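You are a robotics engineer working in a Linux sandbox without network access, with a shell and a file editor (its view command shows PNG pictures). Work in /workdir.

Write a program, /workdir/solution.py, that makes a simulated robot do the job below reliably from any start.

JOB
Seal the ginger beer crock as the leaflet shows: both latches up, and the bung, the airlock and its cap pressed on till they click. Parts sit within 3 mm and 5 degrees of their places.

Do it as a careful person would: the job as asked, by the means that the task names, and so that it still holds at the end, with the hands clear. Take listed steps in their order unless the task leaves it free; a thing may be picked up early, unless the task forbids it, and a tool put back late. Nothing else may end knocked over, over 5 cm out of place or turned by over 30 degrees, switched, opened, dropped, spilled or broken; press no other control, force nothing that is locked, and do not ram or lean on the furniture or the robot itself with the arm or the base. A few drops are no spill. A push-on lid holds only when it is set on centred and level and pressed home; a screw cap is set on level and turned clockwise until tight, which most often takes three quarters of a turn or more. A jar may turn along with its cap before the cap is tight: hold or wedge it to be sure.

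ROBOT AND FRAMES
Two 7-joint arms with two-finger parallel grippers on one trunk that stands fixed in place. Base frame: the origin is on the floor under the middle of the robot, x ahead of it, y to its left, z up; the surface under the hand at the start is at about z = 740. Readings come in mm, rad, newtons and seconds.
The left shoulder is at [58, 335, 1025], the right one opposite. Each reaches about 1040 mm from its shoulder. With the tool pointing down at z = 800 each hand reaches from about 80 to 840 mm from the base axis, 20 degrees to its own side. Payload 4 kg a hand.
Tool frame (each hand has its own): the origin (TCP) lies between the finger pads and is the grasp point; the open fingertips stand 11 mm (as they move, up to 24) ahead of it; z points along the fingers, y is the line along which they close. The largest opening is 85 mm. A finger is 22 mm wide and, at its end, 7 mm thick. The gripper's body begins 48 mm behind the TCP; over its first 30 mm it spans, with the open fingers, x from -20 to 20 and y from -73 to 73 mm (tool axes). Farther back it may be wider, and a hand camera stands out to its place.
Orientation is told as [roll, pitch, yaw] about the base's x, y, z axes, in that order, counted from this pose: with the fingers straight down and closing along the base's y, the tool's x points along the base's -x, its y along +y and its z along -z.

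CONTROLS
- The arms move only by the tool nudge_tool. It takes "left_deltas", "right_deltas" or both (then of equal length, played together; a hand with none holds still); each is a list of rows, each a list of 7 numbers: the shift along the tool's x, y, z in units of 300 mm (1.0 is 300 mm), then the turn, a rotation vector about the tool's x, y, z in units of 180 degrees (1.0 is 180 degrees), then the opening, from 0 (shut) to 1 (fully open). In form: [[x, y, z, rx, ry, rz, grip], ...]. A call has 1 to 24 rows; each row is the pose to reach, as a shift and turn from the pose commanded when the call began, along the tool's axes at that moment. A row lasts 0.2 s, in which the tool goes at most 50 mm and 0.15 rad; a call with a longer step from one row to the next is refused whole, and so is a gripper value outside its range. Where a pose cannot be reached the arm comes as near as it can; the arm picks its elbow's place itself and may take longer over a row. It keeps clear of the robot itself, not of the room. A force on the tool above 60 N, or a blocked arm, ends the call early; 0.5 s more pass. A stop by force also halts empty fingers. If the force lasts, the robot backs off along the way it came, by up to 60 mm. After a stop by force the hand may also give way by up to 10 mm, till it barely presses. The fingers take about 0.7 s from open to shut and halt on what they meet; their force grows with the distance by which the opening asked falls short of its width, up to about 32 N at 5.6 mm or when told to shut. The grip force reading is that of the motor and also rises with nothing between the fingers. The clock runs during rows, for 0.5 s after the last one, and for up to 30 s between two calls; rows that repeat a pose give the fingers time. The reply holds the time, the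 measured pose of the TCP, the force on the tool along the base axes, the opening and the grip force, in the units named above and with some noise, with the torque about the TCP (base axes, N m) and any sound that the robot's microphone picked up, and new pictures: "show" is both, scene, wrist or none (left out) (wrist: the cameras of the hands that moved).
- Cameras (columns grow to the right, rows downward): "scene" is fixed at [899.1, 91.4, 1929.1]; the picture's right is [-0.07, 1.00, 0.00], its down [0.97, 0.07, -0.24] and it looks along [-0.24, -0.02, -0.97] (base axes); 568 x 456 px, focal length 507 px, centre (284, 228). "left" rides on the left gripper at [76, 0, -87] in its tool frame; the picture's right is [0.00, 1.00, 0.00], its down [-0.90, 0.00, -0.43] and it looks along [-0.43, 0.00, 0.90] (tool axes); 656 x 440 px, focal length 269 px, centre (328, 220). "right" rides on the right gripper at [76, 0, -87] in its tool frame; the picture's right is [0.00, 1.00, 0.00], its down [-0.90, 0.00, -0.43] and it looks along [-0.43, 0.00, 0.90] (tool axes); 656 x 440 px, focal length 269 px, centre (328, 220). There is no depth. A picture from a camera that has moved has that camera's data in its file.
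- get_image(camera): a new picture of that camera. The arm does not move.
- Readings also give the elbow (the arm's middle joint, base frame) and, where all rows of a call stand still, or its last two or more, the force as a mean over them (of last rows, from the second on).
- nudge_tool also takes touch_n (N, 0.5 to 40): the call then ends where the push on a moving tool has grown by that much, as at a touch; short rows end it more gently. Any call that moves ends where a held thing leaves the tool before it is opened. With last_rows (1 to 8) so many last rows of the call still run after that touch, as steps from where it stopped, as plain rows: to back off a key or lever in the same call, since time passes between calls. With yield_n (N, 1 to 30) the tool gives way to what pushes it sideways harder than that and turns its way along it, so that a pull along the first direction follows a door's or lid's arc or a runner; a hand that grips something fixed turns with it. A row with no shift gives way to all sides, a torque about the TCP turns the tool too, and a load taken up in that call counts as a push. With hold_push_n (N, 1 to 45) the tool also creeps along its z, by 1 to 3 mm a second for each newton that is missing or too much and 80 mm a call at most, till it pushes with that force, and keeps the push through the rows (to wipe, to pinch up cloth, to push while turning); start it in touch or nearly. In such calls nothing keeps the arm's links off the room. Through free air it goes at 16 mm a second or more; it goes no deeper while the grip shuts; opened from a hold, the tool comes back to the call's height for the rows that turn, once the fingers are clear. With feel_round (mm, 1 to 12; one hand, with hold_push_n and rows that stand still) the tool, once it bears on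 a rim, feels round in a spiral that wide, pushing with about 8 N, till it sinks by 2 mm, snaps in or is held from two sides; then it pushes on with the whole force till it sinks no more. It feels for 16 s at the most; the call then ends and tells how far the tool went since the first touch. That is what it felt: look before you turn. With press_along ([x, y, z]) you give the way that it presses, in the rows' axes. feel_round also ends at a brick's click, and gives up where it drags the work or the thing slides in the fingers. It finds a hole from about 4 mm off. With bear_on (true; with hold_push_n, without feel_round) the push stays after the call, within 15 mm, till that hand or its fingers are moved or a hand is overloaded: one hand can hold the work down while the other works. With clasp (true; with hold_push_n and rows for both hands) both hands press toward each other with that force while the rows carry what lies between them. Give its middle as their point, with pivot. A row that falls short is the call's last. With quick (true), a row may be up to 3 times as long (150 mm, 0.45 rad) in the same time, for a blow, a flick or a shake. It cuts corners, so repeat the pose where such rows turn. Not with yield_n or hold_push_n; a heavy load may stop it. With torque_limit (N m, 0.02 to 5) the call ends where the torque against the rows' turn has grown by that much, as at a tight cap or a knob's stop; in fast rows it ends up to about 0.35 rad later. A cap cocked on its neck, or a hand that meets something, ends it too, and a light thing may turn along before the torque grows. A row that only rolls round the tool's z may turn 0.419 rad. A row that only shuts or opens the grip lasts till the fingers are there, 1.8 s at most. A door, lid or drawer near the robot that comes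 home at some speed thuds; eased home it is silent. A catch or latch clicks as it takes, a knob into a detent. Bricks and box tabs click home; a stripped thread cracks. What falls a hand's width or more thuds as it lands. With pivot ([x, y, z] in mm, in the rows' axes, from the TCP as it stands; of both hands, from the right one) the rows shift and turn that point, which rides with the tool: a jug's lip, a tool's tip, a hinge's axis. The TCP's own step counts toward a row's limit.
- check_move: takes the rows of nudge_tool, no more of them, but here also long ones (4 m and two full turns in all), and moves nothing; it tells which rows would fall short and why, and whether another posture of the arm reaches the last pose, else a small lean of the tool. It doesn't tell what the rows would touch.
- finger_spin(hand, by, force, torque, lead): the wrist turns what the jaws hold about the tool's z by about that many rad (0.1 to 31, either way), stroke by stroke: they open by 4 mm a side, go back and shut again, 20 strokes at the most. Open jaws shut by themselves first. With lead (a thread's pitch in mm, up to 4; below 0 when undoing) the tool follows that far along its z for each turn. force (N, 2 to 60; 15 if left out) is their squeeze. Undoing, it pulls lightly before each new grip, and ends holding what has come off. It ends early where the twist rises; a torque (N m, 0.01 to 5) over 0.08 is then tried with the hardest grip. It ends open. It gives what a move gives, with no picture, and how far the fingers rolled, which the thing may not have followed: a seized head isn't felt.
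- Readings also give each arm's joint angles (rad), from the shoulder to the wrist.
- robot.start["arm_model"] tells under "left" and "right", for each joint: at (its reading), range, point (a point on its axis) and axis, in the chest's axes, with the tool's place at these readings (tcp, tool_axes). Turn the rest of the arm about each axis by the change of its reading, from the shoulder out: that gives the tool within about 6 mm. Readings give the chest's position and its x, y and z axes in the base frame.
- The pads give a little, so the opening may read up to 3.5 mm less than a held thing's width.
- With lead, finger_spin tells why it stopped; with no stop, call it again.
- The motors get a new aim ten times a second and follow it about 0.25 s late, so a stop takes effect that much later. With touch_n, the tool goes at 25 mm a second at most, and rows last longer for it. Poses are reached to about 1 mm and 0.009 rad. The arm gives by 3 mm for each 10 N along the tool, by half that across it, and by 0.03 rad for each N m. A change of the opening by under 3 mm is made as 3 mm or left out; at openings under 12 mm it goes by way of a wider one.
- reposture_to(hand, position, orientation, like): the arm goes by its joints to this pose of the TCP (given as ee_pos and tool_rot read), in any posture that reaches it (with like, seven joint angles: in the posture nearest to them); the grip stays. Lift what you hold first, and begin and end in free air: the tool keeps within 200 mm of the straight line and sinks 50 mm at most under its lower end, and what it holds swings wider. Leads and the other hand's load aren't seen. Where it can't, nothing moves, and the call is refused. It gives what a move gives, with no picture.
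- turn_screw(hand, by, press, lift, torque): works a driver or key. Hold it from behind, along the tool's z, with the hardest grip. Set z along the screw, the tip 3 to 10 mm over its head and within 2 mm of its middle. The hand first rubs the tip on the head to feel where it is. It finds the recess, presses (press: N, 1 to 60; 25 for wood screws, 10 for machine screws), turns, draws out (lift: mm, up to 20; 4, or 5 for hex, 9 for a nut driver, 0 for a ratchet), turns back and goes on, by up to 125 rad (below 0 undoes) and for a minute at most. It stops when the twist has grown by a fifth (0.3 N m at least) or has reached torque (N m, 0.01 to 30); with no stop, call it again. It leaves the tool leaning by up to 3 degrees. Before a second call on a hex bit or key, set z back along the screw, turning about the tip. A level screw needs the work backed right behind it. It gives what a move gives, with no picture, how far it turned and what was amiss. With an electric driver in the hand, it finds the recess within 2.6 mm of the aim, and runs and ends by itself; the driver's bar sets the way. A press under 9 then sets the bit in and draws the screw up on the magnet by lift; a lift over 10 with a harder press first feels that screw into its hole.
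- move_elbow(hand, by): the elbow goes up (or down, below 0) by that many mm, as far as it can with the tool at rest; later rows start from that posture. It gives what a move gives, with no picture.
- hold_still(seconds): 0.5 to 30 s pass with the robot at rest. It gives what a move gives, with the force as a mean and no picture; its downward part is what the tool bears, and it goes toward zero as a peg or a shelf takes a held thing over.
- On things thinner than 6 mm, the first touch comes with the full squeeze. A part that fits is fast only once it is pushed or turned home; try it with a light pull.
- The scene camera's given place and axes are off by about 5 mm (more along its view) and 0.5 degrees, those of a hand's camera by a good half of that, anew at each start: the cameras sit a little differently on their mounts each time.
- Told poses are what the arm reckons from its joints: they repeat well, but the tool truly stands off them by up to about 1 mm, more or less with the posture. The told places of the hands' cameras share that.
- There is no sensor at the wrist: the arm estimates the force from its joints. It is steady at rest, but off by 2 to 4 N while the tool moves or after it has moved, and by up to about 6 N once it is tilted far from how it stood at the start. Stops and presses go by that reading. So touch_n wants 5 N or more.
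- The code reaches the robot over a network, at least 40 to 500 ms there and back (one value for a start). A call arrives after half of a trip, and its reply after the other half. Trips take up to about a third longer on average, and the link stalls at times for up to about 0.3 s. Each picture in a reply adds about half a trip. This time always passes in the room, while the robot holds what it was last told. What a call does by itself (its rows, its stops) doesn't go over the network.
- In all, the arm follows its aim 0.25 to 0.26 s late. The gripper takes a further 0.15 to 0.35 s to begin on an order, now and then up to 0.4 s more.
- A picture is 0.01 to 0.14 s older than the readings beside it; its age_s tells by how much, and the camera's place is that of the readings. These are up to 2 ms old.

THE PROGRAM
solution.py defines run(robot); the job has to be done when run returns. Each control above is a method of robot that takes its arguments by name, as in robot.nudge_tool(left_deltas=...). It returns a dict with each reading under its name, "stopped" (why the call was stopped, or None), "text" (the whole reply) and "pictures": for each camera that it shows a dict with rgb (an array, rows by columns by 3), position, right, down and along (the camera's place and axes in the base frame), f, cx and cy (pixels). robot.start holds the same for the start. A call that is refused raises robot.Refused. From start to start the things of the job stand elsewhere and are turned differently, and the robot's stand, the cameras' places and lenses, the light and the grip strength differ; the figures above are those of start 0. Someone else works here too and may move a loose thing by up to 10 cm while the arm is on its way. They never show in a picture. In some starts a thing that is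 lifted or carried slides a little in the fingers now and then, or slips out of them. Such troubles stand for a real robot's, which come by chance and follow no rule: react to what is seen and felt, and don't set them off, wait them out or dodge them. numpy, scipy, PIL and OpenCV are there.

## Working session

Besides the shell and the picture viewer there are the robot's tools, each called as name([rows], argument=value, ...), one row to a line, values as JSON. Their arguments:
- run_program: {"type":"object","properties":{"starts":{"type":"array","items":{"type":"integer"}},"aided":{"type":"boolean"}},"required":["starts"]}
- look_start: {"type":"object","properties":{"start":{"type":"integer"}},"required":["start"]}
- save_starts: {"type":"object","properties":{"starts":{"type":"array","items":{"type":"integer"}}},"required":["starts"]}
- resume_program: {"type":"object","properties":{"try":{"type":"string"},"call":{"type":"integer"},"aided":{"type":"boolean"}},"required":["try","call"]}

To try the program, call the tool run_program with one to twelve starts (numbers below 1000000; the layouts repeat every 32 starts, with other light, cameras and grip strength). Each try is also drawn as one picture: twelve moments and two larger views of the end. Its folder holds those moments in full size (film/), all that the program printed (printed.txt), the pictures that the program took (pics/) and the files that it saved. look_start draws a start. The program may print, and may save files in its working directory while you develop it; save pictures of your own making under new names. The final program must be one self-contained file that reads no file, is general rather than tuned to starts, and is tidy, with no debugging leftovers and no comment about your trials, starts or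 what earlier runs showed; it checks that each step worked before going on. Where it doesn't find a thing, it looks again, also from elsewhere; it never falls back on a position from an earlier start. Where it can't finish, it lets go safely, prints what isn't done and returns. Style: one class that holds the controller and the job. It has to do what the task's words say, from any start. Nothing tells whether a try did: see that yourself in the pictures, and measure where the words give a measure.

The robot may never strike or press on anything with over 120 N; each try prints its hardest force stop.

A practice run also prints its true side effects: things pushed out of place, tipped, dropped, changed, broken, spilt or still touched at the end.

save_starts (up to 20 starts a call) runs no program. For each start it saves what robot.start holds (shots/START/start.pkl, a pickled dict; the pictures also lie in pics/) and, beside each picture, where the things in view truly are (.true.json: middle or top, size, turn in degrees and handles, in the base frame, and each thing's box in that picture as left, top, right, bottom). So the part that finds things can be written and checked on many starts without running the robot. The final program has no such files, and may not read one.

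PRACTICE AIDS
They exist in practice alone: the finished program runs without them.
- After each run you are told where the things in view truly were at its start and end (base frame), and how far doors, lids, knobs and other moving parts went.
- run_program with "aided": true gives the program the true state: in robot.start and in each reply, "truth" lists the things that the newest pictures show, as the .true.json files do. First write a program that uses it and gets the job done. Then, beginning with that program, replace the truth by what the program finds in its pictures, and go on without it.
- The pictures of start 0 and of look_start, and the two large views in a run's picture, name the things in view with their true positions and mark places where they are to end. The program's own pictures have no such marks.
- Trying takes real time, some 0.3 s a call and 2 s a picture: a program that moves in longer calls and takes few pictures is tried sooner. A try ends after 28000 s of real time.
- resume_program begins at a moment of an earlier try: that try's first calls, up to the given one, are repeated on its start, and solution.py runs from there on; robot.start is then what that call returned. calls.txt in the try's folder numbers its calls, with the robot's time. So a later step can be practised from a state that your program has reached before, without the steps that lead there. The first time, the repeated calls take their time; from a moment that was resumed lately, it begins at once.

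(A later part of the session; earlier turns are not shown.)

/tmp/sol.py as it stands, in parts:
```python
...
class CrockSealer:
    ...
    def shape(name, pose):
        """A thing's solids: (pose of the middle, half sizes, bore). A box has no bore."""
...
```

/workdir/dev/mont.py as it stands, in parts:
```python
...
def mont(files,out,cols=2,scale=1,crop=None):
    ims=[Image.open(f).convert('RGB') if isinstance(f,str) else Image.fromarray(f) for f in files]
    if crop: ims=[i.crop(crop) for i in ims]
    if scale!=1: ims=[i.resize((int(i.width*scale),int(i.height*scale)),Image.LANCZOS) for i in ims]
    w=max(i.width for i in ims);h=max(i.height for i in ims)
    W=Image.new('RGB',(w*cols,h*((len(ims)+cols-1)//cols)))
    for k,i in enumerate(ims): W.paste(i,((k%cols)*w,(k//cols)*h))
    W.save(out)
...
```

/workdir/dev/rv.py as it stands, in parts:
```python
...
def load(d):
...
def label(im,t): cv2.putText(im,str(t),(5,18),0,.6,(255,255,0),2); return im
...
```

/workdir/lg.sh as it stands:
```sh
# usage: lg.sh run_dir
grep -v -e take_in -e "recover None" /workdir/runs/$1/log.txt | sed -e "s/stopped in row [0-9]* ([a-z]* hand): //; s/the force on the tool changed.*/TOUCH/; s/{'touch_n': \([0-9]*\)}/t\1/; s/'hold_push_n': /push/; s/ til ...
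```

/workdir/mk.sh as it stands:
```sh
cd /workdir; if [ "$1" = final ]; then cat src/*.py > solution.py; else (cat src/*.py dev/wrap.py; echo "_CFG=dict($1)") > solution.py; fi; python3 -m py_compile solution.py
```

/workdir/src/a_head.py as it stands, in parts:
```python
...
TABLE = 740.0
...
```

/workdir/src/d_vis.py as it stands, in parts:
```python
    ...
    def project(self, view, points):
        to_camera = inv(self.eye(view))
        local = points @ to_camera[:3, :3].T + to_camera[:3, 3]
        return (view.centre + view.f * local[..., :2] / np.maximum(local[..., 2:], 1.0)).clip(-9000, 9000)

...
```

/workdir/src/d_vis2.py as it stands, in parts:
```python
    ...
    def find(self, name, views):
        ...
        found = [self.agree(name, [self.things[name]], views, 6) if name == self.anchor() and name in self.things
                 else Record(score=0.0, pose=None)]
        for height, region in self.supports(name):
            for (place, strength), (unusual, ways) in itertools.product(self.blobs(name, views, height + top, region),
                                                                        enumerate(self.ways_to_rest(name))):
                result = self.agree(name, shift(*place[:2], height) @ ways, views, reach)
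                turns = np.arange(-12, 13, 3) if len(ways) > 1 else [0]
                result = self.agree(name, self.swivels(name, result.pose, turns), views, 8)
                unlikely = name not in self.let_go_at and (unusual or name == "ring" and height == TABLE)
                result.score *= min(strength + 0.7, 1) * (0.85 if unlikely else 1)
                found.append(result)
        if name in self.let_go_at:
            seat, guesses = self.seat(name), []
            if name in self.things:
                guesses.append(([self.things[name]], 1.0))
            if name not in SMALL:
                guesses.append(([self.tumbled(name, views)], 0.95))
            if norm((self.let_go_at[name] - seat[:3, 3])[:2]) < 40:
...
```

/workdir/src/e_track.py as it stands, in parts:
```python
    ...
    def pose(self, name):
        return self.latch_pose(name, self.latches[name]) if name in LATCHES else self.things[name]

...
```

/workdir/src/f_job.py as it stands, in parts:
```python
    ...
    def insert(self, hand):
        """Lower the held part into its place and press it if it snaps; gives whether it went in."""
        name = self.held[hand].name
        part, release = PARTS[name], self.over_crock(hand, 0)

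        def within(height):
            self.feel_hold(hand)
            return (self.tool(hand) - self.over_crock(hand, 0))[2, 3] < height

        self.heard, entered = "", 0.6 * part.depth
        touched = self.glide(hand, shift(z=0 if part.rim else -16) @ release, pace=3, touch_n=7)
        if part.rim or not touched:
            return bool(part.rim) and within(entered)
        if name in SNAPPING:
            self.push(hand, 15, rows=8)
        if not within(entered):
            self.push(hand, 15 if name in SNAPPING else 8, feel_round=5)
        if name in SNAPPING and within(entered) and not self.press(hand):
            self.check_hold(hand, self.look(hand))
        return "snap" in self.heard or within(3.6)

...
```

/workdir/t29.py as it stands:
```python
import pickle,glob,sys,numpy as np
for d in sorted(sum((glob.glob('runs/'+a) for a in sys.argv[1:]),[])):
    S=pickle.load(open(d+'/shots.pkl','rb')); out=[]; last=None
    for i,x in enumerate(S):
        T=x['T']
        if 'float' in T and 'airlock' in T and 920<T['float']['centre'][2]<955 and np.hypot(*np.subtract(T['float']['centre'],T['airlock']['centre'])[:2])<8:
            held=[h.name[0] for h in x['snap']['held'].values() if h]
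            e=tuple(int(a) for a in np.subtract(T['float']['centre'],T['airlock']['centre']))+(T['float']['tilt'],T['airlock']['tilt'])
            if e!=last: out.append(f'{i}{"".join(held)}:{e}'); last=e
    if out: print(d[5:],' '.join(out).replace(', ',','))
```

run_program(starts=[98,99,100,101,102,103,104,105], aided=true)

```text
start 98: the program ran to its end; ended at 957 s after 491 calls; force stops 0; side effects: none; picture: runs/041_start98/film.png
truly, at the start (base frame, mm): stoneware crock middle [599.0, 51.0, 799.0], turned 33.0 degrees; sealing ring middle [761.0, -387.0, 756.0], turned -96.0 degrees; crock lid middle [619.0, 324.0, 757.0], turned -152.0 degrees; airlock float middle [630.0, -140.0, 787.0], turned -93.0 degrees; rubber bung middle [580.0, -137.0, 783.0], turned -93.0 degrees; airlock middle [816.0, -2.0, 757.0], turned 39.0 degrees; airlock cap middle [675.0, -143.0, 776.0], turned -93.0 degrees; left crock latch middle [494.0, -17.0, 821.0], turned to 100.0 degrees (shut 0.0, open 100.0); right crock latch middle [704.0, 118.0, 821.0], turned to 100.0 degrees (shut 0.0, open 100.0); wooden parts block middle [655.0, -141.0, 754.0], turned -93.0 degrees
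truly, at the end (base frame, mm): stoneware crock middle [602.0, 53.0, 799.0], turned 33.0 degrees; sealing ring middle [601.0, 53.0, 848.0], turned -49.0 degrees; crock lid middle [603.0, 54.0, 869.0], turned -179.0 degrees; airlock float middle [603.0, 58.0, 926.0], turned -80.0 degrees; rubber bung middle [604.0, 55.0, 887.0], turned -56.0 degrees; airlock middle [605.0, 57.0, 915.0], turned -113.0 degrees; airlock cap middle [607.0, 59.0, 947.0], turned -102.0 degrees; left crock latch middle [527.0, 5.0, 859.0], turned to -0.0 degrees (shut 0.0, open 100.0)
truly, parts that move: left crock latch turns from 0 (shut) to 100 (open) degrees: 100 at the start, -0 to 100 on the way, -0 at the end; right crock latch turns from 0 (shut) to 100 (open) degrees: 100 at the start, -0 to 100 on the way, -0 at the end
ring: stopped in row 4 (right hand): the held thing left the tool; the commanded pose is now the measured one
lid: the fingers missed the lid
lid: let fall for practice
float: let fall for practice
float: the float doesn't sit right
float: the float isn't to be seen
cap: the cap doesn't go in
The crock is sealed.

start 99: the program ran to its end; ended at 783 s after 293 calls; force stops 0; side effects: none; picture: runs/041_start99/film.png
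truly, at the start (base frame, mm): stoneware crock middle [544.0, 28.0, 799.0], turned 144.0 degrees; sealing ring middle [602.0, -363.0, 756.0], turned -118.0 degrees; crock lid middle [696.0, 312.0, 757.0], turned -162.0 degrees; airlock float middle [677.0, -153.0, 787.0], turned -92.0 degrees; rubber bung middle [627.0, -151.0, 783.0], turned -92.0 degrees; airlock middle [837.0, -264.0, 757.0], turned -127.0 degrees; airlock cap middle [722.0, -154.0, 776.0], turned -92.0 degrees; right crock latch middle [443.0, 102.0, 821.0], turned to 100.0 degrees (shut 0.0, open 100.0); left crock latch middle [645.0, -45.0, 821.0], turned to 100.0 degrees (shut 0.0, open 100.0); wooden parts block middle [702.0, -154.0, 754.0], turned -92.0 degrees; wooden cross rest middle [602.0, -363.0, 746.0], turned -118.0 degrees
truly, at the end (base frame, mm): stoneware crock middle [544.0, 29.0, 799.0], turned 144.0 degrees; sealing ring middle [543.0, 28.0, 848.0], turned -43.0 degrees; crock lid middle [518.0, -86.0, 819.0], turned 170.0 degrees; airlock float middle [677.0, -153.0, 787.0], turned -92.0 degrees; rubber bung middle [627.0, -151.0, 783.0], turned -92.0 degrees; airlock middle [837.0, -264.0, 757.0], turned -127.0 degrees; airlock cap middle [722.0, -154.0, 776.0], turned -92.0 degrees; right crock latch middle [443.0, 102.0, 821.0], turned to 100.0 degrees (shut 0.0, open 100.0)
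truly, parts that move: right crock latch turns from 0 (shut) to 100 (open) degrees: 100 at the start, 100 to 100 on the way, 100 at the end; left crock latch turns from 0 (shut) to 100 (open) degrees: 100 at the start, 100 to 100 on the way, 100 at the end
lid: let fall for practice
lid: the lid isn't to be seen
lid: the lid isn't to be seen
lid: the lid isn't to be seen
lid: the lid isn't to be seen
lid: the lid isn't to be seen
lid: the lid isn't to be seen
lid: the lid isn't where it was
lid: the lid isn't to be seen
Not done: lid, first latch, second latch, bung, airlock, float, cap.

start 100: the program ran to its end; ended at 523 s after 242 calls; force stops 0; side effects: none; picture: runs/041_start100/film.png
truly, at the start (base frame, mm): stoneware crock middle [578.0, 25.0, 799.0], turned -146.0 degrees; sealing ring middle [665.0, -329.0, 756.0], turned -99.0 degrees; crock lid middle [570.0, 271.0, 757.0], turned 168.0 degrees; airlock float middle [667.0, -153.0, 787.0], turned -94.0 degrees; rubber bung middle [617.0, -150.0, 783.0], turned -94.0 degrees; airlock middle [906.0, -283.0, 757.0], turned -92.0 degrees; airlock cap middle [712.0, -156.0, 776.0], turned -94.0 degrees; right crock latch middle [475.0, -44.0, 821.0], turned to 100.0 degrees (shut 0.0, open 100.0); wooden parts block middle [692.0, -155.0, 754.0], turned -94.0 degrees; wooden cross rest middle [665.0, -329.0, 746.0], turned -99.0 degrees; left crock latch middle [682.0, 94.0, 821.0], turned to 100.0 degrees (shut 0.0, open 100.0)
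truly, at the end (base frame, mm): stoneware crock middle [578.0, 25.0, 799.0], turned -146.0 degrees; sealing ring middle [578.0, 24.0, 848.0], turned -51.0 degrees; crock lid middle [378.0, 93.0, 757.0], turned 20.0 degrees; airlock float middle [667.0, -153.0, 787.0], turned -94.0 degrees; rubber bung middle [617.0, -150.0, 783.0], turned -94.0 degrees; airlock middle [906.0, -283.0, 757.0], turned -92.0 degrees; airlock cap middle [712.0, -156.0, 776.0], turned -94.0 degrees; right crock latch middle [475.0, -44.0, 821.0], turned to 100.0 degrees (shut 0.0, open 100.0)
truly, parts that move: right crock latch turns from 0 (shut) to 100 (open) degrees: 100 at the start, 100 to 100 on the way, 100 at the end; left crock latch turns from 0 (shut) to 100 (open) degrees: 100 at the start, 100 to 100 on the way, 100 at the end
lid: let fall for practice
lid: the fingers missed the lid
lid: the fingers missed the lid
lid: the fingers missed the lid
lid: the fingers missed the lid
lid: the fingers missed the lid
lid: the fingers missed the lid
lid: the fingers missed the lid
lid: the fingers missed the lid
Not done: lid, first latch, second latch, bung, airlock, float, cap.

start 101: the program ran to its end; ended at 591 s after 304 calls; force stops 0; side effects: none; picture: runs/041_start101/film.png
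truly, at the start (base frame, mm): stoneware crock middle [595.0, -16.0, 799.0], turned -104.0 degrees; sealing ring middle [699.0, 458.0, 756.0], turned 60.0 degrees; crock lid middle [674.0, -275.0, 757.0], turned -81.0 degrees; airlock float middle [705.0, 216.0, 787.0], turned 128.0 degrees; rubber bung middle [744.0, 247.0, 783.0], turned 128.0 degrees; airlock middle [523.0, 219.0, 757.0], turned -50.0 degrees; airlock cap middle [669.0, 189.0, 776.0], turned 128.0 degrees; right crock latch middle [565.0, -138.0, 821.0], turned to 100.0 degrees (shut 0.0, open 100.0); leaflet middle [347.0, 70.0, 873.0], turned 89.0 degrees; left crock latch middle [624.0, 105.0, 821.0], turned to 100.0 degrees (shut 0.0, open 100.0)
truly, at the end (base frame, mm): stoneware crock middle [597.0, -17.0, 799.0], turned -103.0 degrees; sealing ring middle [596.0, -18.0, 848.0], turned -2.0 degrees; crock lid middle [597.0, -15.0, 869.0], turned -60.0 degrees; airlock float middle [729.0, 184.0, 758.0], turned 146.0 degrees; rubber bung middle [597.0, -16.0, 886.0], turned 94.0 degrees; airlock middle [598.0, -16.0, 914.0], turned 106.0 degrees; airlock cap middle [669.0, 190.0, 776.0], turned 128.0 degrees; leaflet middle [347.0, 70.0, 873.0], turned 89.0 degrees; right crock latch middle [577.0, -103.0, 859.0], turned to -0.0 degrees (shut 0.0, open 100.0); left crock latch middle [616.0, 70.0, 859.0], turned to -0.0 degrees (shut 0.0, open 100.0)
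truly, parts that move: right crock latch turns from 0 (shut) to 100 (open) degrees: 100 at the start, -0 to 100 on the way, -0 at the end; left crock latch turns from 0 (shut) to 100 (open) degrees: 100 at the start, -0 to 100 on the way, -0 at the end
lid: let fall for practice
float: let fall for practice
float: the float is out of reach
float: the float is out of reach
float: the float is out of reach
float: the float is out of reach
float: the float is out of reach
float: the float is out of reach
float: the float is out of reach
float: the float is out of reach
Not done: float, cap.

start 102: the program ran to its end; ended at 542 s after 269 calls; force stops 0; side effects: none; picture: runs/041_start102/film.png
truly, at the start (base frame, mm): stoneware crock middle [589.0, 12.0, 799.0], turned 55.0 degrees; sealing ring middle [741.0, -394.0, 756.0], turned -101.0 degrees; crock lid middle [680.0, 353.0, 757.0], turned -46.0 degrees; airlock float middle [749.0, -198.0, 787.0], turned -106.0 degrees; rubber bung middle [701.0, -184.0, 783.0], turned -106.0 degrees; airlock middle [583.0, -198.0, 757.0], turned -49.0 degrees; airlock cap middle [792.0, -211.0, 776.0], turned -106.0 degrees; left crock latch middle [517.0, -90.0, 821.0], turned to 100.0 degrees (shut 0.0, open 100.0); right crock latch middle [661.0, 114.0, 821.0], turned to 100.0 degrees (shut 0.0, open 100.0); wooden parts block middle [773.0, -205.0, 754.0], turned -106.0 degrees; wooden cross rest middle [741.0, -394.0, 746.0], turned -101.0 degrees
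truly, at the end (base frame, mm): stoneware crock middle [589.0, 12.0, 799.0], turned 55.0 degrees; sealing ring middle [588.0, 11.0, 848.0], turned -69.0 degrees; crock lid middle [328.0, -24.0, 757.0], turned -86.0 degrees; airlock float middle [749.0, -198.0, 787.0], turned -106.0 degrees; rubber bung middle [701.0, -184.0, 783.0], turned -106.0 degrees; airlock middle [583.0, -198.0, 757.0], turned -49.0 degrees; airlock cap middle [792.0, -211.0, 776.0], turned -106.0 degrees; left crock latch middle [517.0, -90.0, 821.0], turned to 100.0 degrees (shut 0.0, open 100.0)
truly, parts that move: left crock latch turns from 0 (shut) to 100 (open) degrees: 100 at the start, 100 to 100 on the way, 100 at the end; right crock latch turns from 0 (shut) to 100 (open) degrees: 100 at the start, 100 to 100 on the way, 100 at the end
lid: let fall for practice
lid: the fingers missed the lid
lid: the fingers missed the lid
lid: the fingers missed the lid
lid: the lid isn't where it was
lid: the fingers missed the lid
lid: the lid isn't where it was
lid: the fingers missed the lid
lid: the fingers missed the lid
Not done: lid, first latch, second latch, bung, airlock, float, cap.

start 103: the program ran to its end; ended at 1030 s after 440 calls; force stops 0; side effects: none; picture: runs/041_start103/film.png
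truly, at the start (base frame, mm): stoneware crock middle [544.0, -174.0, 799.0], turned 144.0 degrees; sealing ring middle [691.0, -556.0, 756.0], turned -104.0 degrees; crock lid middle [577.0, 176.0, 757.0], turned -18.0 degrees; airlock float middle [652.0, -348.0, 787.0], turned -92.0 degrees; rubber bung middle [602.0, -346.0, 783.0], turned -92.0 degrees; airlock middle [741.0, -227.0, 757.0], turned -126.0 degrees; airlock cap middle [697.0, -349.0, 776.0], turned -92.0 degrees; left crock latch middle [645.0, -246.0, 821.0], turned to 100.0 degrees (shut 0.0, open 100.0); right crock latch middle [442.0, -101.0, 821.0], turned to 100.0 degrees (shut 0.0, open 100.0); wooden parts block middle [677.0, -348.0, 754.0], turned -92.0 degrees; wooden cross rest middle [691.0, -556.0, 746.0], turned -104.0 degrees
truly, at the end (base frame, mm): stoneware crock middle [544.0, -174.0, 799.0], turned 144.0 degrees; sealing ring middle [543.0, -174.0, 848.0], turned -44.0 degrees; crock lid middle [544.0, -174.0, 869.0], turned -45.0 degrees; airlock float middle [795.0, -324.0, 758.0], turned 98.0 degrees; rubber bung middle [544.0, -174.0, 886.0], turned -74.0 degrees; airlock middle [544.0, -174.0, 914.0], turned 106.0 degrees; airlock cap middle [697.0, -349.0, 776.0], turned -92.0 degrees; right crock latch middle [472.0, -122.0, 859.0], turned to -0.0 degrees (shut 0.0, open 100.0); left crock latch middle [616.0, -226.0, 859.0], turned to -0.0 degrees (shut 0.0, open 100.0)
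truly, parts that move: left crock latch turns from 0 (shut) to 100 (open) degrees: 100 at the start, -0 to 100 on the way, -0 at the end; right crock latch turns from 0 (shut) to 100 (open) degrees: 100 at the start, -0 to 100 on the way, -0 at the end
lid: let fall for practice
float: let fall for practice
float: the float isn't to be seen
float: the float isn't to be seen
float: the float isn't to be seen
float: the float isn't to be seen
float: the float isn't to be seen
float: the float isn't to be seen
float: the float is out of reach
float: the float isn't to be seen
Not done: float, cap.

start 104: the program ran to its end; ended at 581 s after 360 calls; force stops 0; side effects: none; picture: runs/041_start104/film.png
truly, at the start (base frame, mm): stoneware crock middle [583.0, -132.0, 799.0], turned 82.0 degrees; sealing ring middle [737.0, -508.0, 756.0], turned -82.0 degrees; crock lid middle [637.0, 222.0, 757.0], turned 169.0 degrees; airlock float middle [721.0, -299.0, 787.0], turned -102.0 degrees; rubber bung middle [672.0, -289.0, 783.0], turned -102.0 degrees; airlock middle [773.0, -137.0, 757.0], turned -67.0 degrees; airlock cap middle [765.0, -308.0, 776.0], turned -102.0 degrees; right crock latch middle [600.0, -9.0, 821.0], turned to 100.0 degrees (shut 0.0, open 100.0); left crock latch middle [566.0, -256.0, 821.0], turned to 100.0 degrees (shut 0.0, open 100.0)
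truly, at the end (base frame, mm): stoneware crock middle [585.0, -132.0, 799.0], turned 82.0 degrees; sealing ring middle [584.0, -131.0, 848.0], turned -40.0 degrees; crock lid middle [586.0, -133.0, 869.0], turned 89.0 degrees; airlock float middle [586.0, -133.0, 925.0], turned -83.0 degrees; rubber bung middle [586.0, -133.0, 886.0], turned -85.0 degrees; airlock middle [586.0, -133.0, 914.0], turned -121.0 degrees; airlock cap middle [586.0, -133.0, 946.0], turned -87.0 degrees; left crock latch middle [572.0, -220.0, 859.0], turned to -0.0 degrees (shut 0.0, open 100.0); right crock latch middle [598.0, -44.0, 859.0], turned to -0.0 degrees (shut 0.0, open 100.0)
truly, parts that move: right crock latch turns from 0 (shut) to 100 (open) degrees: 100 at the start, -0 to 100 on the way, -0 at the end; left crock latch turns from 0 (shut) to 100 (open) degrees: 100 at the start, -0 to 100 on the way, -0 at the end
lid: let fall for practice
airlock: stopped in row 2 (right hand): the held thing left the tool; the commanded pose is now the measured one
float: let fall for practice
The crock is sealed.

start 105: the program ran to its end; ended at 660 s after 393 calls; force stops 0; side effects: none; picture: runs/041_start105/film.png
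truly, at the start (base frame, mm): stoneware crock middle [659.0, 140.0, 799.0], turned 101.0 degrees; sealing ring middle [792.0, -237.0, 756.0], turned -99.0 degrees; crock lid middle [681.0, 459.0, 757.0], turned 71.0 degrees; airlock float middle [571.0, -43.0, 787.0], turned -89.0 degrees; rubber bung middle [521.0, -44.0, 783.0], turned -89.0 degrees; airlock middle [501.0, -164.0, 757.0], turned 137.0 degrees; airlock cap middle [616.0, -42.0, 776.0], turned -89.0 degrees; right crock latch middle [635.0, 262.0, 821.0], turned to 100.0 degrees (shut 0.0, open 100.0); wooden parts block middle [596.0, -43.0, 754.0], turned -89.0 degrees; left crock latch middle [684.0, 18.0, 821.0], turned to 100.0 degrees (shut 0.0, open 100.0)
truly, at the end (base frame, mm): stoneware crock middle [659.0, 140.0, 799.0], turned 101.0 degrees; sealing ring middle [658.0, 139.0, 848.0], turned -51.0 degrees; crock lid middle [659.0, 140.0, 869.0], turned 38.0 degrees; rubber bung middle [659.0, 140.0, 886.0], turned -58.0 degrees; airlock middle [659.0, 140.0, 914.0], turned -90.0 degrees; airlock cap middle [660.0, 140.0, 946.0], turned -74.0 degrees; right crock latch middle [643.0, 227.0, 859.0], turned to -0.0 degrees (shut 0.0, open 100.0)
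truly, parts that move: right crock latch turns from 0 (shut) to 100 (open) degrees: 100 at the start, -0 to 100 on the way, -0 at the end; left crock latch turns from 0 (shut) to 100 (open) degrees: 100 at the start, -0 to 100 on the way, -0 at the end
lid: let fall for practice
airlock: the airlock isn't where it was
float: let fall for practice
The crock is sealed.
```

```bash
cd /workdir && grep -H "left the tool\|slipped out" runs/0[2-4]*/printed.txt | sed -e 's/runs.//; s/.printed.txt//; s/stopped in row//; s/the held thing left.*//' | cut -c1-80 | tr '\n' ';'; echo; for s in 98 99 100 101 102 103 104 105; do echo -n "$s: "; grep -h -A1 DROP runs/041_start$s/log.txt | grep -v '^--' | cut -d']' -f2- | tr '\n' ' '; echo; done; grep -h "left the tool" runs/0[2-4]*/log.txt | grep -v recover | cut -c1-90
```

```text
020_start12:lid:  4 (left hand): ;020_start12:lid: the lid has slipped out;020_start23:lid:  4 (left hand): ;020_start26:ring: stopped (right hand): ;022_start29:ring: stopped (right hand): ;022_start54:lid:  4 (right hand): ;031_start31:airlock:  4 (left hand): ;033_start81:ring: stopped (right hand): ;036_start67:ring: the ring has slipped out;037_start90:ring: stopped (right hand): ;041_start104:airlock:  2 (right hand): ;041_start98:ring:  4 (right hand): ;
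98:  DROP lid 0.34 707 235 906     nudge l  [701.5, 234.1, 940.8] F [0, -1, 0] w 65.3 ['heard: thud']   DROP float 0.22 663 -144 882     nudge r  [660.1, -142.8, 930.9] F [0, 0, 1] w 47.2 ['heard: thud']  
99:  DROP lid 0.98 520 -75 906     lands [518.0, -86.0, 819.0] 71 
100:  DROP lid 0.81 494 54 928     lands [366.0, 92.0, 757.0] 180 
101:  DROP lid 0.11 683 -245 875     nudge r  [681.5, -244.4, 911.1] F [0, 1, 2] w 66.5 ['heard: thud']   DROP float 0.31 683 136 915     nudge l  [681.3, 135.5, 963.5] F [0, -4, 0] w 48.5 ['heard: thud']  
102:  DROP lid 0.98 498 -41 905     lands [316.0, -27.0, 757.0] 180 
103:  DROP lid 0.26 590 52 906     nudge l  [586.2, 55.4, 943.2] F [1, -1, 0] w 65.7 ['heard: thud']   DROP float 0.57 625 -237 998     nudge r  [620.5, -238.8, 1045.2] F [-1, -1, 2] w 47.1 ['heard: thud, thud']  
104:  DROP lid 0.03 638 211 852     nudge l  [636.9, 212.1, 889.5] F [0, 1, -1] w 66.8 ['heard: thud']   DROP float 0.10 710 -280 892     nudge r  [710.3, -279.4, 939.8] F [3, -1, 0] w 48.3 ['heard: thud']  
105:  DROP lid 0.55 716 146 969     lands [724.0, 146.0, 875.0] 0  DROP float 0.74 634 36 963     nudge l  [634.2, 39.8, 1010.6] F [0, 0, -1] w 47.9 ['heard: thud']  
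[71 t123]    nudge l  [671.7, 320.6, 887.7] F [1, 0, -1] w 31.2  stopped in row 4 (left ha
[201 t348]    nudge r {'hold_push_n': 2} [515.1, -136.2, 923.7] F [0, 2, 1] w 25.5  stoppe
[70 t126]    nudge l  [705.9, 367.4, 800.4] F [0, 1, 2] w 23.7  stopped in row 4 (left han
[36 t72]    repos r  [643.1, -173.0, 906.6] F [-2, 6, 2] w 0.0  stopped (right hand): the 
[65 t130]    repos r  [430.5, -225.8, 1109.5] F [1, 2, 2] w 0.0 ['heard: thud, thud'] stop
[177 t354]    nudge l  [571.1, 117.2, 884.4] F [-1, 3, 0] w 23.2 ['heard: click'] stopped 
[113 t195]    nudge r  [567.5, 28.6, 886.2] F [0, 0, -1] w 18.9  stopped in row 4 (right h
[114 t196]    nudge r  [568.0, 28.6, 890.7] F [2, -1, 1] w 0.0  stopped in row 1 (right ha
[21 t702]    nudge l {'touch_n': 6} [491.1, 290.1, 794.4] F [1, -1, 1] w 0.0  stopped in r
[40 t736]    nudge l  [498.0, 291.2, 862.6] F [1, 0, 0] w 5.2  stopped in row 4 (left hand
[38 t74]    repos r  [630.2, -26.7, 935.4] F [-1, 1, -1] w 0.0  stopped (right hand): the 
[35 t78]    nudge r  [582.2, -290.7, 885.8] F [-1, -1, -1] w 0.0  stopped in row 1 (right 
[64 t125]    repos r  [517.3, -106.1, 929.2] F [-3, 7, 0] w 0.0  stopped (right hand): the
[210 t338]    nudge r  [586.6, -133.0, 1005.3] F [3, -1, 0] w 25.9  stopped in row 2 (righ
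[36 t74]    nudge r  [707.3, -334.2, 802.6] F [0, -2, -1] w 0.0  stopped in row 4 (right h
```

```bash
cd /workdir && sh lg.sh 041_start98 | grep -A200 "===== bung" | grep -v -E " hold |locate" | cut -c1-130; grep -E "take_in float" runs/041_start98/log.txt | tail -12; python3 t29.py 041_start98
```

```text
[180 t318] ===== bung cpu 63
[180 t318] pick bung right cost 4.0 lean 0 open 54
[187 t326]    r t12 [579.6, -136.5, 807.7] F [0, -2, 0] w 54.4  
[199 t340]    r t7 [601.6, 53.5, 918.6] F [0, -1, -2] w 30.4  TOUCH
[200 t342]    r {push15} [601.7, 53.1, 915.6] F [-5, -5, 14] w 30.4  
[201 t344]    r {push22} [601.8, 53.5, 910.2] F [-6, -6, 22] w 30.4 ['heard: snap'] 
[202 t347]    r {push2} [602.0, 53.6, 910.3] F [-1, -2, 2] w 30.4  
[206 t351] #66 confirm bung 0.08 1.00 err -1.1 0.7 -0.0
[206 t351] ===== airlock cpu 65
[206 t351] pick airlock right cost -2.0 lean 120 open 57
[213 t362]    r t12 [820.8, 2.9, 768.8] F [0, -2, 2] w 57.3  
[225 t386]    r t6 [381.0, -245.6, 767.3] F [0, -2, 1] w 33.9  TOUCH
[226 t388]    r {push2} [381.3, -245.5, 767.4] F [0, -1, 1] w 33.9  
[229 t391] pick airlock right cost 6.2 lean 58 open 57
[238 t406]    r t12 [376.0, -233.9, 769.3] F [1, 0, 1] w 56.8  
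[252 t428]    r t7 [597.2, 45.7, 934.3] F [-2, -1, 3] w 33.6  TOUCH
[253 t430]    r {push15} [597.4, 45.6, 934.0] F [-4, -4, 15] w 33.6  
[254 t432]    r {push22} [597.6, 45.4, 932.8] F [-6, -6, 22] w 33.6 ['heard: snap'] 
[255 t435]    r {push2} [598.0, 45.9, 933.1] F [-2, -2, 3] w 33.6  
[259 t439] #79 confirm airlock 0.07 1.00 err -1.3 0.1 -0.0 tilt 0.0/1
[259 t439] ===== float cpu 69
[259 t439] pick float right cost 6.1 lean 10 open 45
[268 t454]    r t12 [626.6, -139.0, 817.7] F [0, 0, 2] w 44.8  
[274 t460] DROP float 0.22 663 -144 882
[275 t462]    r  [660.1, -142.8, 930.9] F [0, 0, 1] w 47.2 ['heard: thud'] 
[277 t464]    lands [663.0, -145.0, 802.0] 0
[290 t491] pick float right cost 1.1 lean 135 open 45
[294 t505] pick float right cost 7.3 lean 10 open 45
[302 t518]    r t12 [655.9, -148.8, 817.6] F [0, -1, 2] w 45.1  
[315 t533]    r t7 [599.8, 52.6, 984.4] F [-1, -2, 3] w 22.7  TOUCH
[320 t538] #98 confirm float 0.41 1.00 
[389 t743] #124 confirm float 0.41 1.00 err 5.9 6.8 -36.5 tilt 0.0/46
[389 t743] ===== cap cpu 172
[389 t743] pick cap right cost 6.2 lean 10 open 64
[397 t756]    r t12 [671.9, -142.2, 795.2] F [0, -1, 2] w 64.3  
[410 t770]    r t7 [596.6, 52.6, 980.6] F [-1, 0, 3] w 41.6  TOUCH
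[411 t772]    r {push15} [596.6, 52.9, 979.8] F [-3, -1, 14] w 41.6  
[412 t789]    r {push15, 'feel_round': 5} [601.4, 55.1, 980.2] F [-2, 0, 10] w 41.6  
[420 t796]    r t7 [597.4, 51.0, 980.8] F [-1, -1, 4] w 41.6  TOUCH
[421 t798]    r {push15} [598.2, 51.3, 979.9] F [-4, -2, 15] w 41.6  
[422 t815]    r {push15, 'feel_round': 5} [594.1, 54.0, 979.7] F [-2, -5, 9] w 41.6  
[430 t823]    r t7 [596.0, 55.1, 980.0] F [-1, -1, 3] w 41.6  TOUCH
[431 t825]    r {push15} [596.2, 55.5, 979.3] F [-2, -2, 14] w 41.6  
[432 t842]    r {push15, 'feel_round': 5} [600.8, 58.4, 980.3] F [-4, -1, 9] w 41.6  
[439 t856]    r t6 [440.0, -294.0, 772.8] F [0, 0, 0] w 41.6  TOUCH
[440 t858]    r {push2} [440.4, -293.8, 772.7] F [2, 0, 3] w 41.6  
[455 t887] pick cap right cost 0.0 lean 135 open 64
[459 t898] pick cap right cost 7.5 lean 10 open 64
[466 t907]    r t12 [442.6, -294.4, 766.4] F [1, 0, 1] w 64.8  
[479 t924]    r t7 [599.8, 54.8, 976.9] F [0, -1, 2] w 41.6  TOUCH
[480 t926]    r {push15} [600.5, 56.6, 971.9] F [0, 0, 12] w 41.6  
[481 t943]    r {push15, 'feel_round': 5} [602.6, 61.5, 964.9] F [-3, -6, 9] w 41.6  
[482 t945]    r {push22} [604.1, 60.3, 962.8] F [-5, -7, 22] w 41.6 ['heard: snap'] 
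[483 t948]    r {push2} [604.1, 60.2, 962.9] F [-1, -4, 2] w 41.6  
[487 t953] #148 confirm cap 0.19 1.00 err -4.6 -3.8 -1.5 tilt 0.0/5
[488 t956] END cpu 182.514885047
[350 t621] take_in float 0.24 602 54 914 err 4.6 7.0 -28.5 tilt 0.0/46
[353 t634] take_in float 0.29 1072 -180 752 err 456.1 -226.4 -209.5 tilt 90.0/46
[355 t644] take_in float 0.28 1072 -180 752 err 456.1 -226.4 -209.5 tilt 90.0/46
[358 t657] take_in float 0.28 1072 -180 752 err 456.1 -226.4 -209.5 tilt 90.0/46
[366 t677] take_in float 0.28 605 58 912 err 8.3 10.6 -30.5 tilt 0.0/46
[368 t685] take_in float 0.37 605 57 912 err 8.4 9.7 -30.5 tilt 0.0/46
[371 t692] take_in float 0.37 605 57 912 err 8.4 9.7 -30.5 tilt 0.0/46
[373 t698] take_in float 0.37 605 57 912 err 8.4 9.7 -30.5 tilt 0.0/46
[376 t706] take_in float 0.37 605 57 912 err 8.4 9.7 -30.5 tilt 0.0/46
[379 t714] take_in float 0.37 605 57 912 err 8.4 9.7 -30.5 tilt 0.0/46
[382 t724] take_in float 0.37 605 57 912 err 8.4 9.7 -30.5 tilt 0.0/46
[385 t734] take_in float 0.37 605 57 912 err 8.4 9.7 -30.5 tilt 0.0/46
041_start98 130c:(-4,1,11,1,0) 131c:(-1,1,10,1,6) 132c:(-1,1,11,1,6) 133c:(-3,0,10,2,2) 134c:(-3,1,10,2,2) 135c:(-1,2,10,2,6) 148:(-2,1,11,3,5)
```

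```bash
cd /workdir && grep -A60 "DROP float" runs/041_start101/log.txt | grep -E "float|block|nudge|calib" | cut -c1-130 | head -16; echo; grep -A90 "DROP float" runs/041_start103/log.txt | grep -E "float|block|calib" | cut -c1-130 | head -20; python3 - <<'E'
import pickle
for d in ('101','103'):
    S=pickle.load(open(f'/workdir/runs/041_start{d}/shots.pkl','rb')); print(len(S),S[-1]['T']['float'],S[-1]['T']['block']); print([(i,x['cam'][0]) for i,x in enumerate(S) if 'float' in x['snap']['let_go_at']][:14])
E
```

```text
[210 t358] DROP float 0.31 683 136 915
[211 t360]    nudge l  [681.3, 135.5, 963.5] F [0, -4, 0] w 48.5 ['heard: thud'] 
[223 t377] take_in block 0.81 686 201 740 
[223 t377] take_in float 0.63 684 137 777 err -0.2 -0.3 0.5 tilt 180.0/0
[225 t385] take_in float 0.68 684 137 777 err 0.4 -0.5 0.5 tilt 180.0/0
[229 t402]    nudge l {'touch_n': 10} [663.9, 115.8, 799.4] F [1, -2, 0] w 0.0  
[230 t408]    nudge l {'touch_n': 10} [709.5, 162.5, 772.2] F [1, -2, 2] w 0.0  
[231 t408]    nudge l {'touch_n': 10} [712.5, 165.2, 772.5] F [2, -2, 0] w 0.0  
[241 t427] take_in block 0.77 684 202 740 
[241 t427] take_in float 0.64 729 184 777 err -0.5 -0.2 0.5 tilt 180.0/0
[243 t437] take_in float 0.66 729 183 777 err 0.1 -0.9 0.5 tilt 180.0/0
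[251 t454] take_in block 0.67 684 201 740 
[251 t454] take_in float 0.58 727 183 777 err -2.2 -1.0 0.5 tilt 180.0/0
[253 t463] take_in float 0.72 729 182 777 err 0.3 -1.6 0.5 tilt 180.0/0
[261 t480] take_in block 0.67 684 200 740 
[261 t480] take_in float 0.57 727 183 777 err -1.9 -0.9 0.5 tilt 180.0/0

[217 t388] DROP float 0.57 625 -237 998
[230 t410] take_in block 0.78 677 -345 740 
[230 t410] take_in float 0.23 613 -204 874 err -184.3 138.8 115.5 tilt 90.0/180
[232 t417] take_in float 0.28 614 -203 874 err -183.4 139.2 115.5 tilt 90.0/180
[235 t422] take_in float 0.28 614 -202 874 err -183.3 140.7 115.5 tilt 90.0/180
[238 t429] take_in float 0.27 612 -201 874 err -184.7 141.4 115.5 tilt 90.0/180
[241 t442] take_in float 0.28 611 -200 874 err -185.8 142.7 115.5 tilt 90.0/180
[244 t454] take_in float 0.27 611 -197 874 err -185.9 145.5 115.5 tilt 90.0/180
[246 t464] take_in float 0.26 611 -197 874 err -186.1 145.9 115.5 tilt 90.0/180
[250 t480] take_in float 0.26 611 -196 874 err -186.2 146.7 115.5 tilt 90.0/180
[258 t500] take_in block 0.72 677 -340 740 
[258 t500] take_in float 0.17 None 
[260 t507] take_in float 0.20 None 
[263 t515] take_in float 0.39 521 -247 874 err -283.7 93.3 115.5 tilt 90.0/180
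[265 t520] take_in float 0.29 514 -241 874 err -290.7 99.1 115.5 tilt 90.0/180
[268 t528] take_in float 0.29 514 -241 874 err -290.7 99.1 115.5 tilt 90.0/180
[270 t534] take_in float 0.29 514 -241 874 err -290.7 99.1 115.5 tilt 90.0/180
[273 t543] take_in float 0.29 514 -241 874 err -290.7 99.1 115.5 tilt 90.0/180
[276 t553] take_in float 0.29 514 -241 874 err -290.7 99.1 115.5 tilt 90.0/180
[284 t569] take_in block 0.72 677 -342 740 
100 {'name': 'airlock float', 'centre': [729.0, 184.0, 758.0], 'size': [23.0, 23.0, 37.0], 'yaw': 146.0, 'tilt': 0, 'foot_top_z': [740.0, 777.0]} {'name': 'wooden parts block', 'centre': [685.0, 202.0, 754.0], 'size': [60.0, 200.0, 29.0], 'yaw': 128.0, 'tilt': 0, 'foot_top_z': [740.0, 769.0]}
[(66, 'l'), (67, 'r'), (68, 's'), (69, 'l'), (70, 'l'), (71, 'l'), (72, 'r'), (73, 's'), (74, 'l'), (75, 'l'), (76, 'l'), (77, 'r'), (78, 's'), (79, 'l')]
149 {'name': 'airlock float', 'centre': [795.0, -324.0, 758.0], 'size': [23.0, 23.0, 37.0], 'yaw': 98.0, 'tilt': 180, 'foot_top_z': [740.0, 777.0]} {'name': 'wooden parts block', 'centre': [677.0, -348.0, 754.0], 'size': [60.0, 200.0, 29.0], 'yaw': -92.0, 'tilt': 0, 'foot_top_z': [740.0, 769.0]}
[(66, 'l'), (67, 'r'), (68, 's'), (69, 'r'), (70, 'r'), (71, 'r'), (72, 'r'), (73, 'l'), (74, 'r'), (75, 'r'), (76, 'l'), (77, 'l'), (78, 'r'), (79, 's')]
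```

```bash
cd /workdir && cat > t50.py <<'E'
# crops round a thing's true place in a range of shots
from dev.rv import *
d,n,a,b=sys.argv[1:5]; start,S=load(d); I=[]; R=int(sys.argv[5]) if len(sys.argv)>5 else 40
for i in range(int(a),int(b)):
    s,v=at(start,S,i); c=np.array(S[i]['T'][n]['centre'],float); p=s.project(v,c[None])[0].astype(int)
    if not(0<p[0]<v.rgb.shape[1] and 0<p[1]<v.rgb.shape[0]): continue
    im=np.pad(v.rgb,((R,R),(R,R),(0,0)))[p[1]:p[1]+2*R,p[0]:p[0]+2*R]; I.append(label(cv2.resize(im,(240,240),interpolation=cv2.INTER_CUBIC),f'{i}{v.camera[0]}'))
mont(I,'m.png',6,1)
E
OMP_NUM_THREADS=1 python3 t50.py 041_start103 float 66 90
```

```text
(no output)
```

View /workdir/m.png

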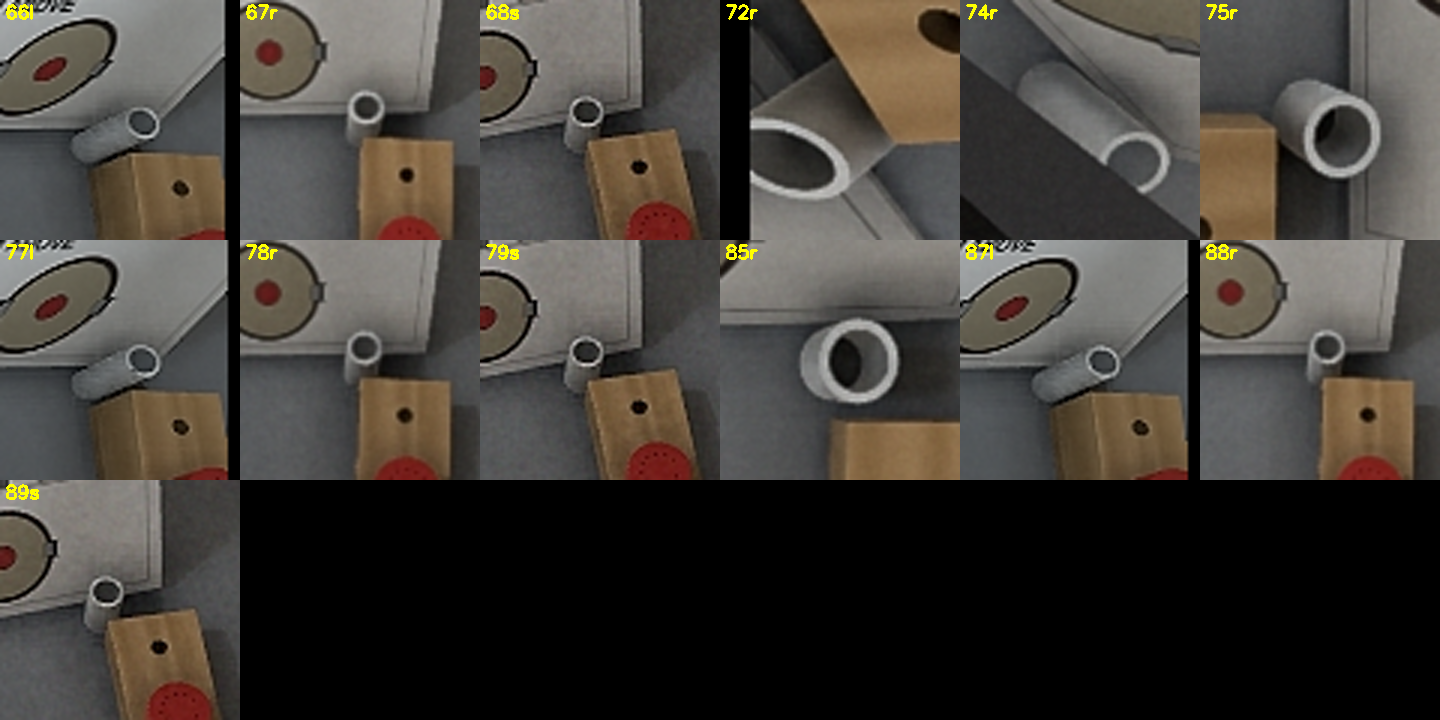

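```bash
cd /workdir && cat > /tmp/e1.py <<'E'
from dev.ed import *
rep('''        if part.rim or not touched:
            return bool(part.rim) and within(entered)
''','''        if part.rim or not touched:
            return bool(part.rim) and within(7)
''')
rep('''                unlikely = name not in self.let_go_at and (unusual or name == "ring" and height == TABLE)
''','''                unlikely = (name not in self.let_go_at and (unusual or name == "ring" and height == TABLE)
                            or name in ("float", "cap") and result.pose[2, 2] < -0.7)
''')
E
PYTHONPATH=. python3 /tmp/e1.py && sh mk.sh ""
```

```text
(no output)
```

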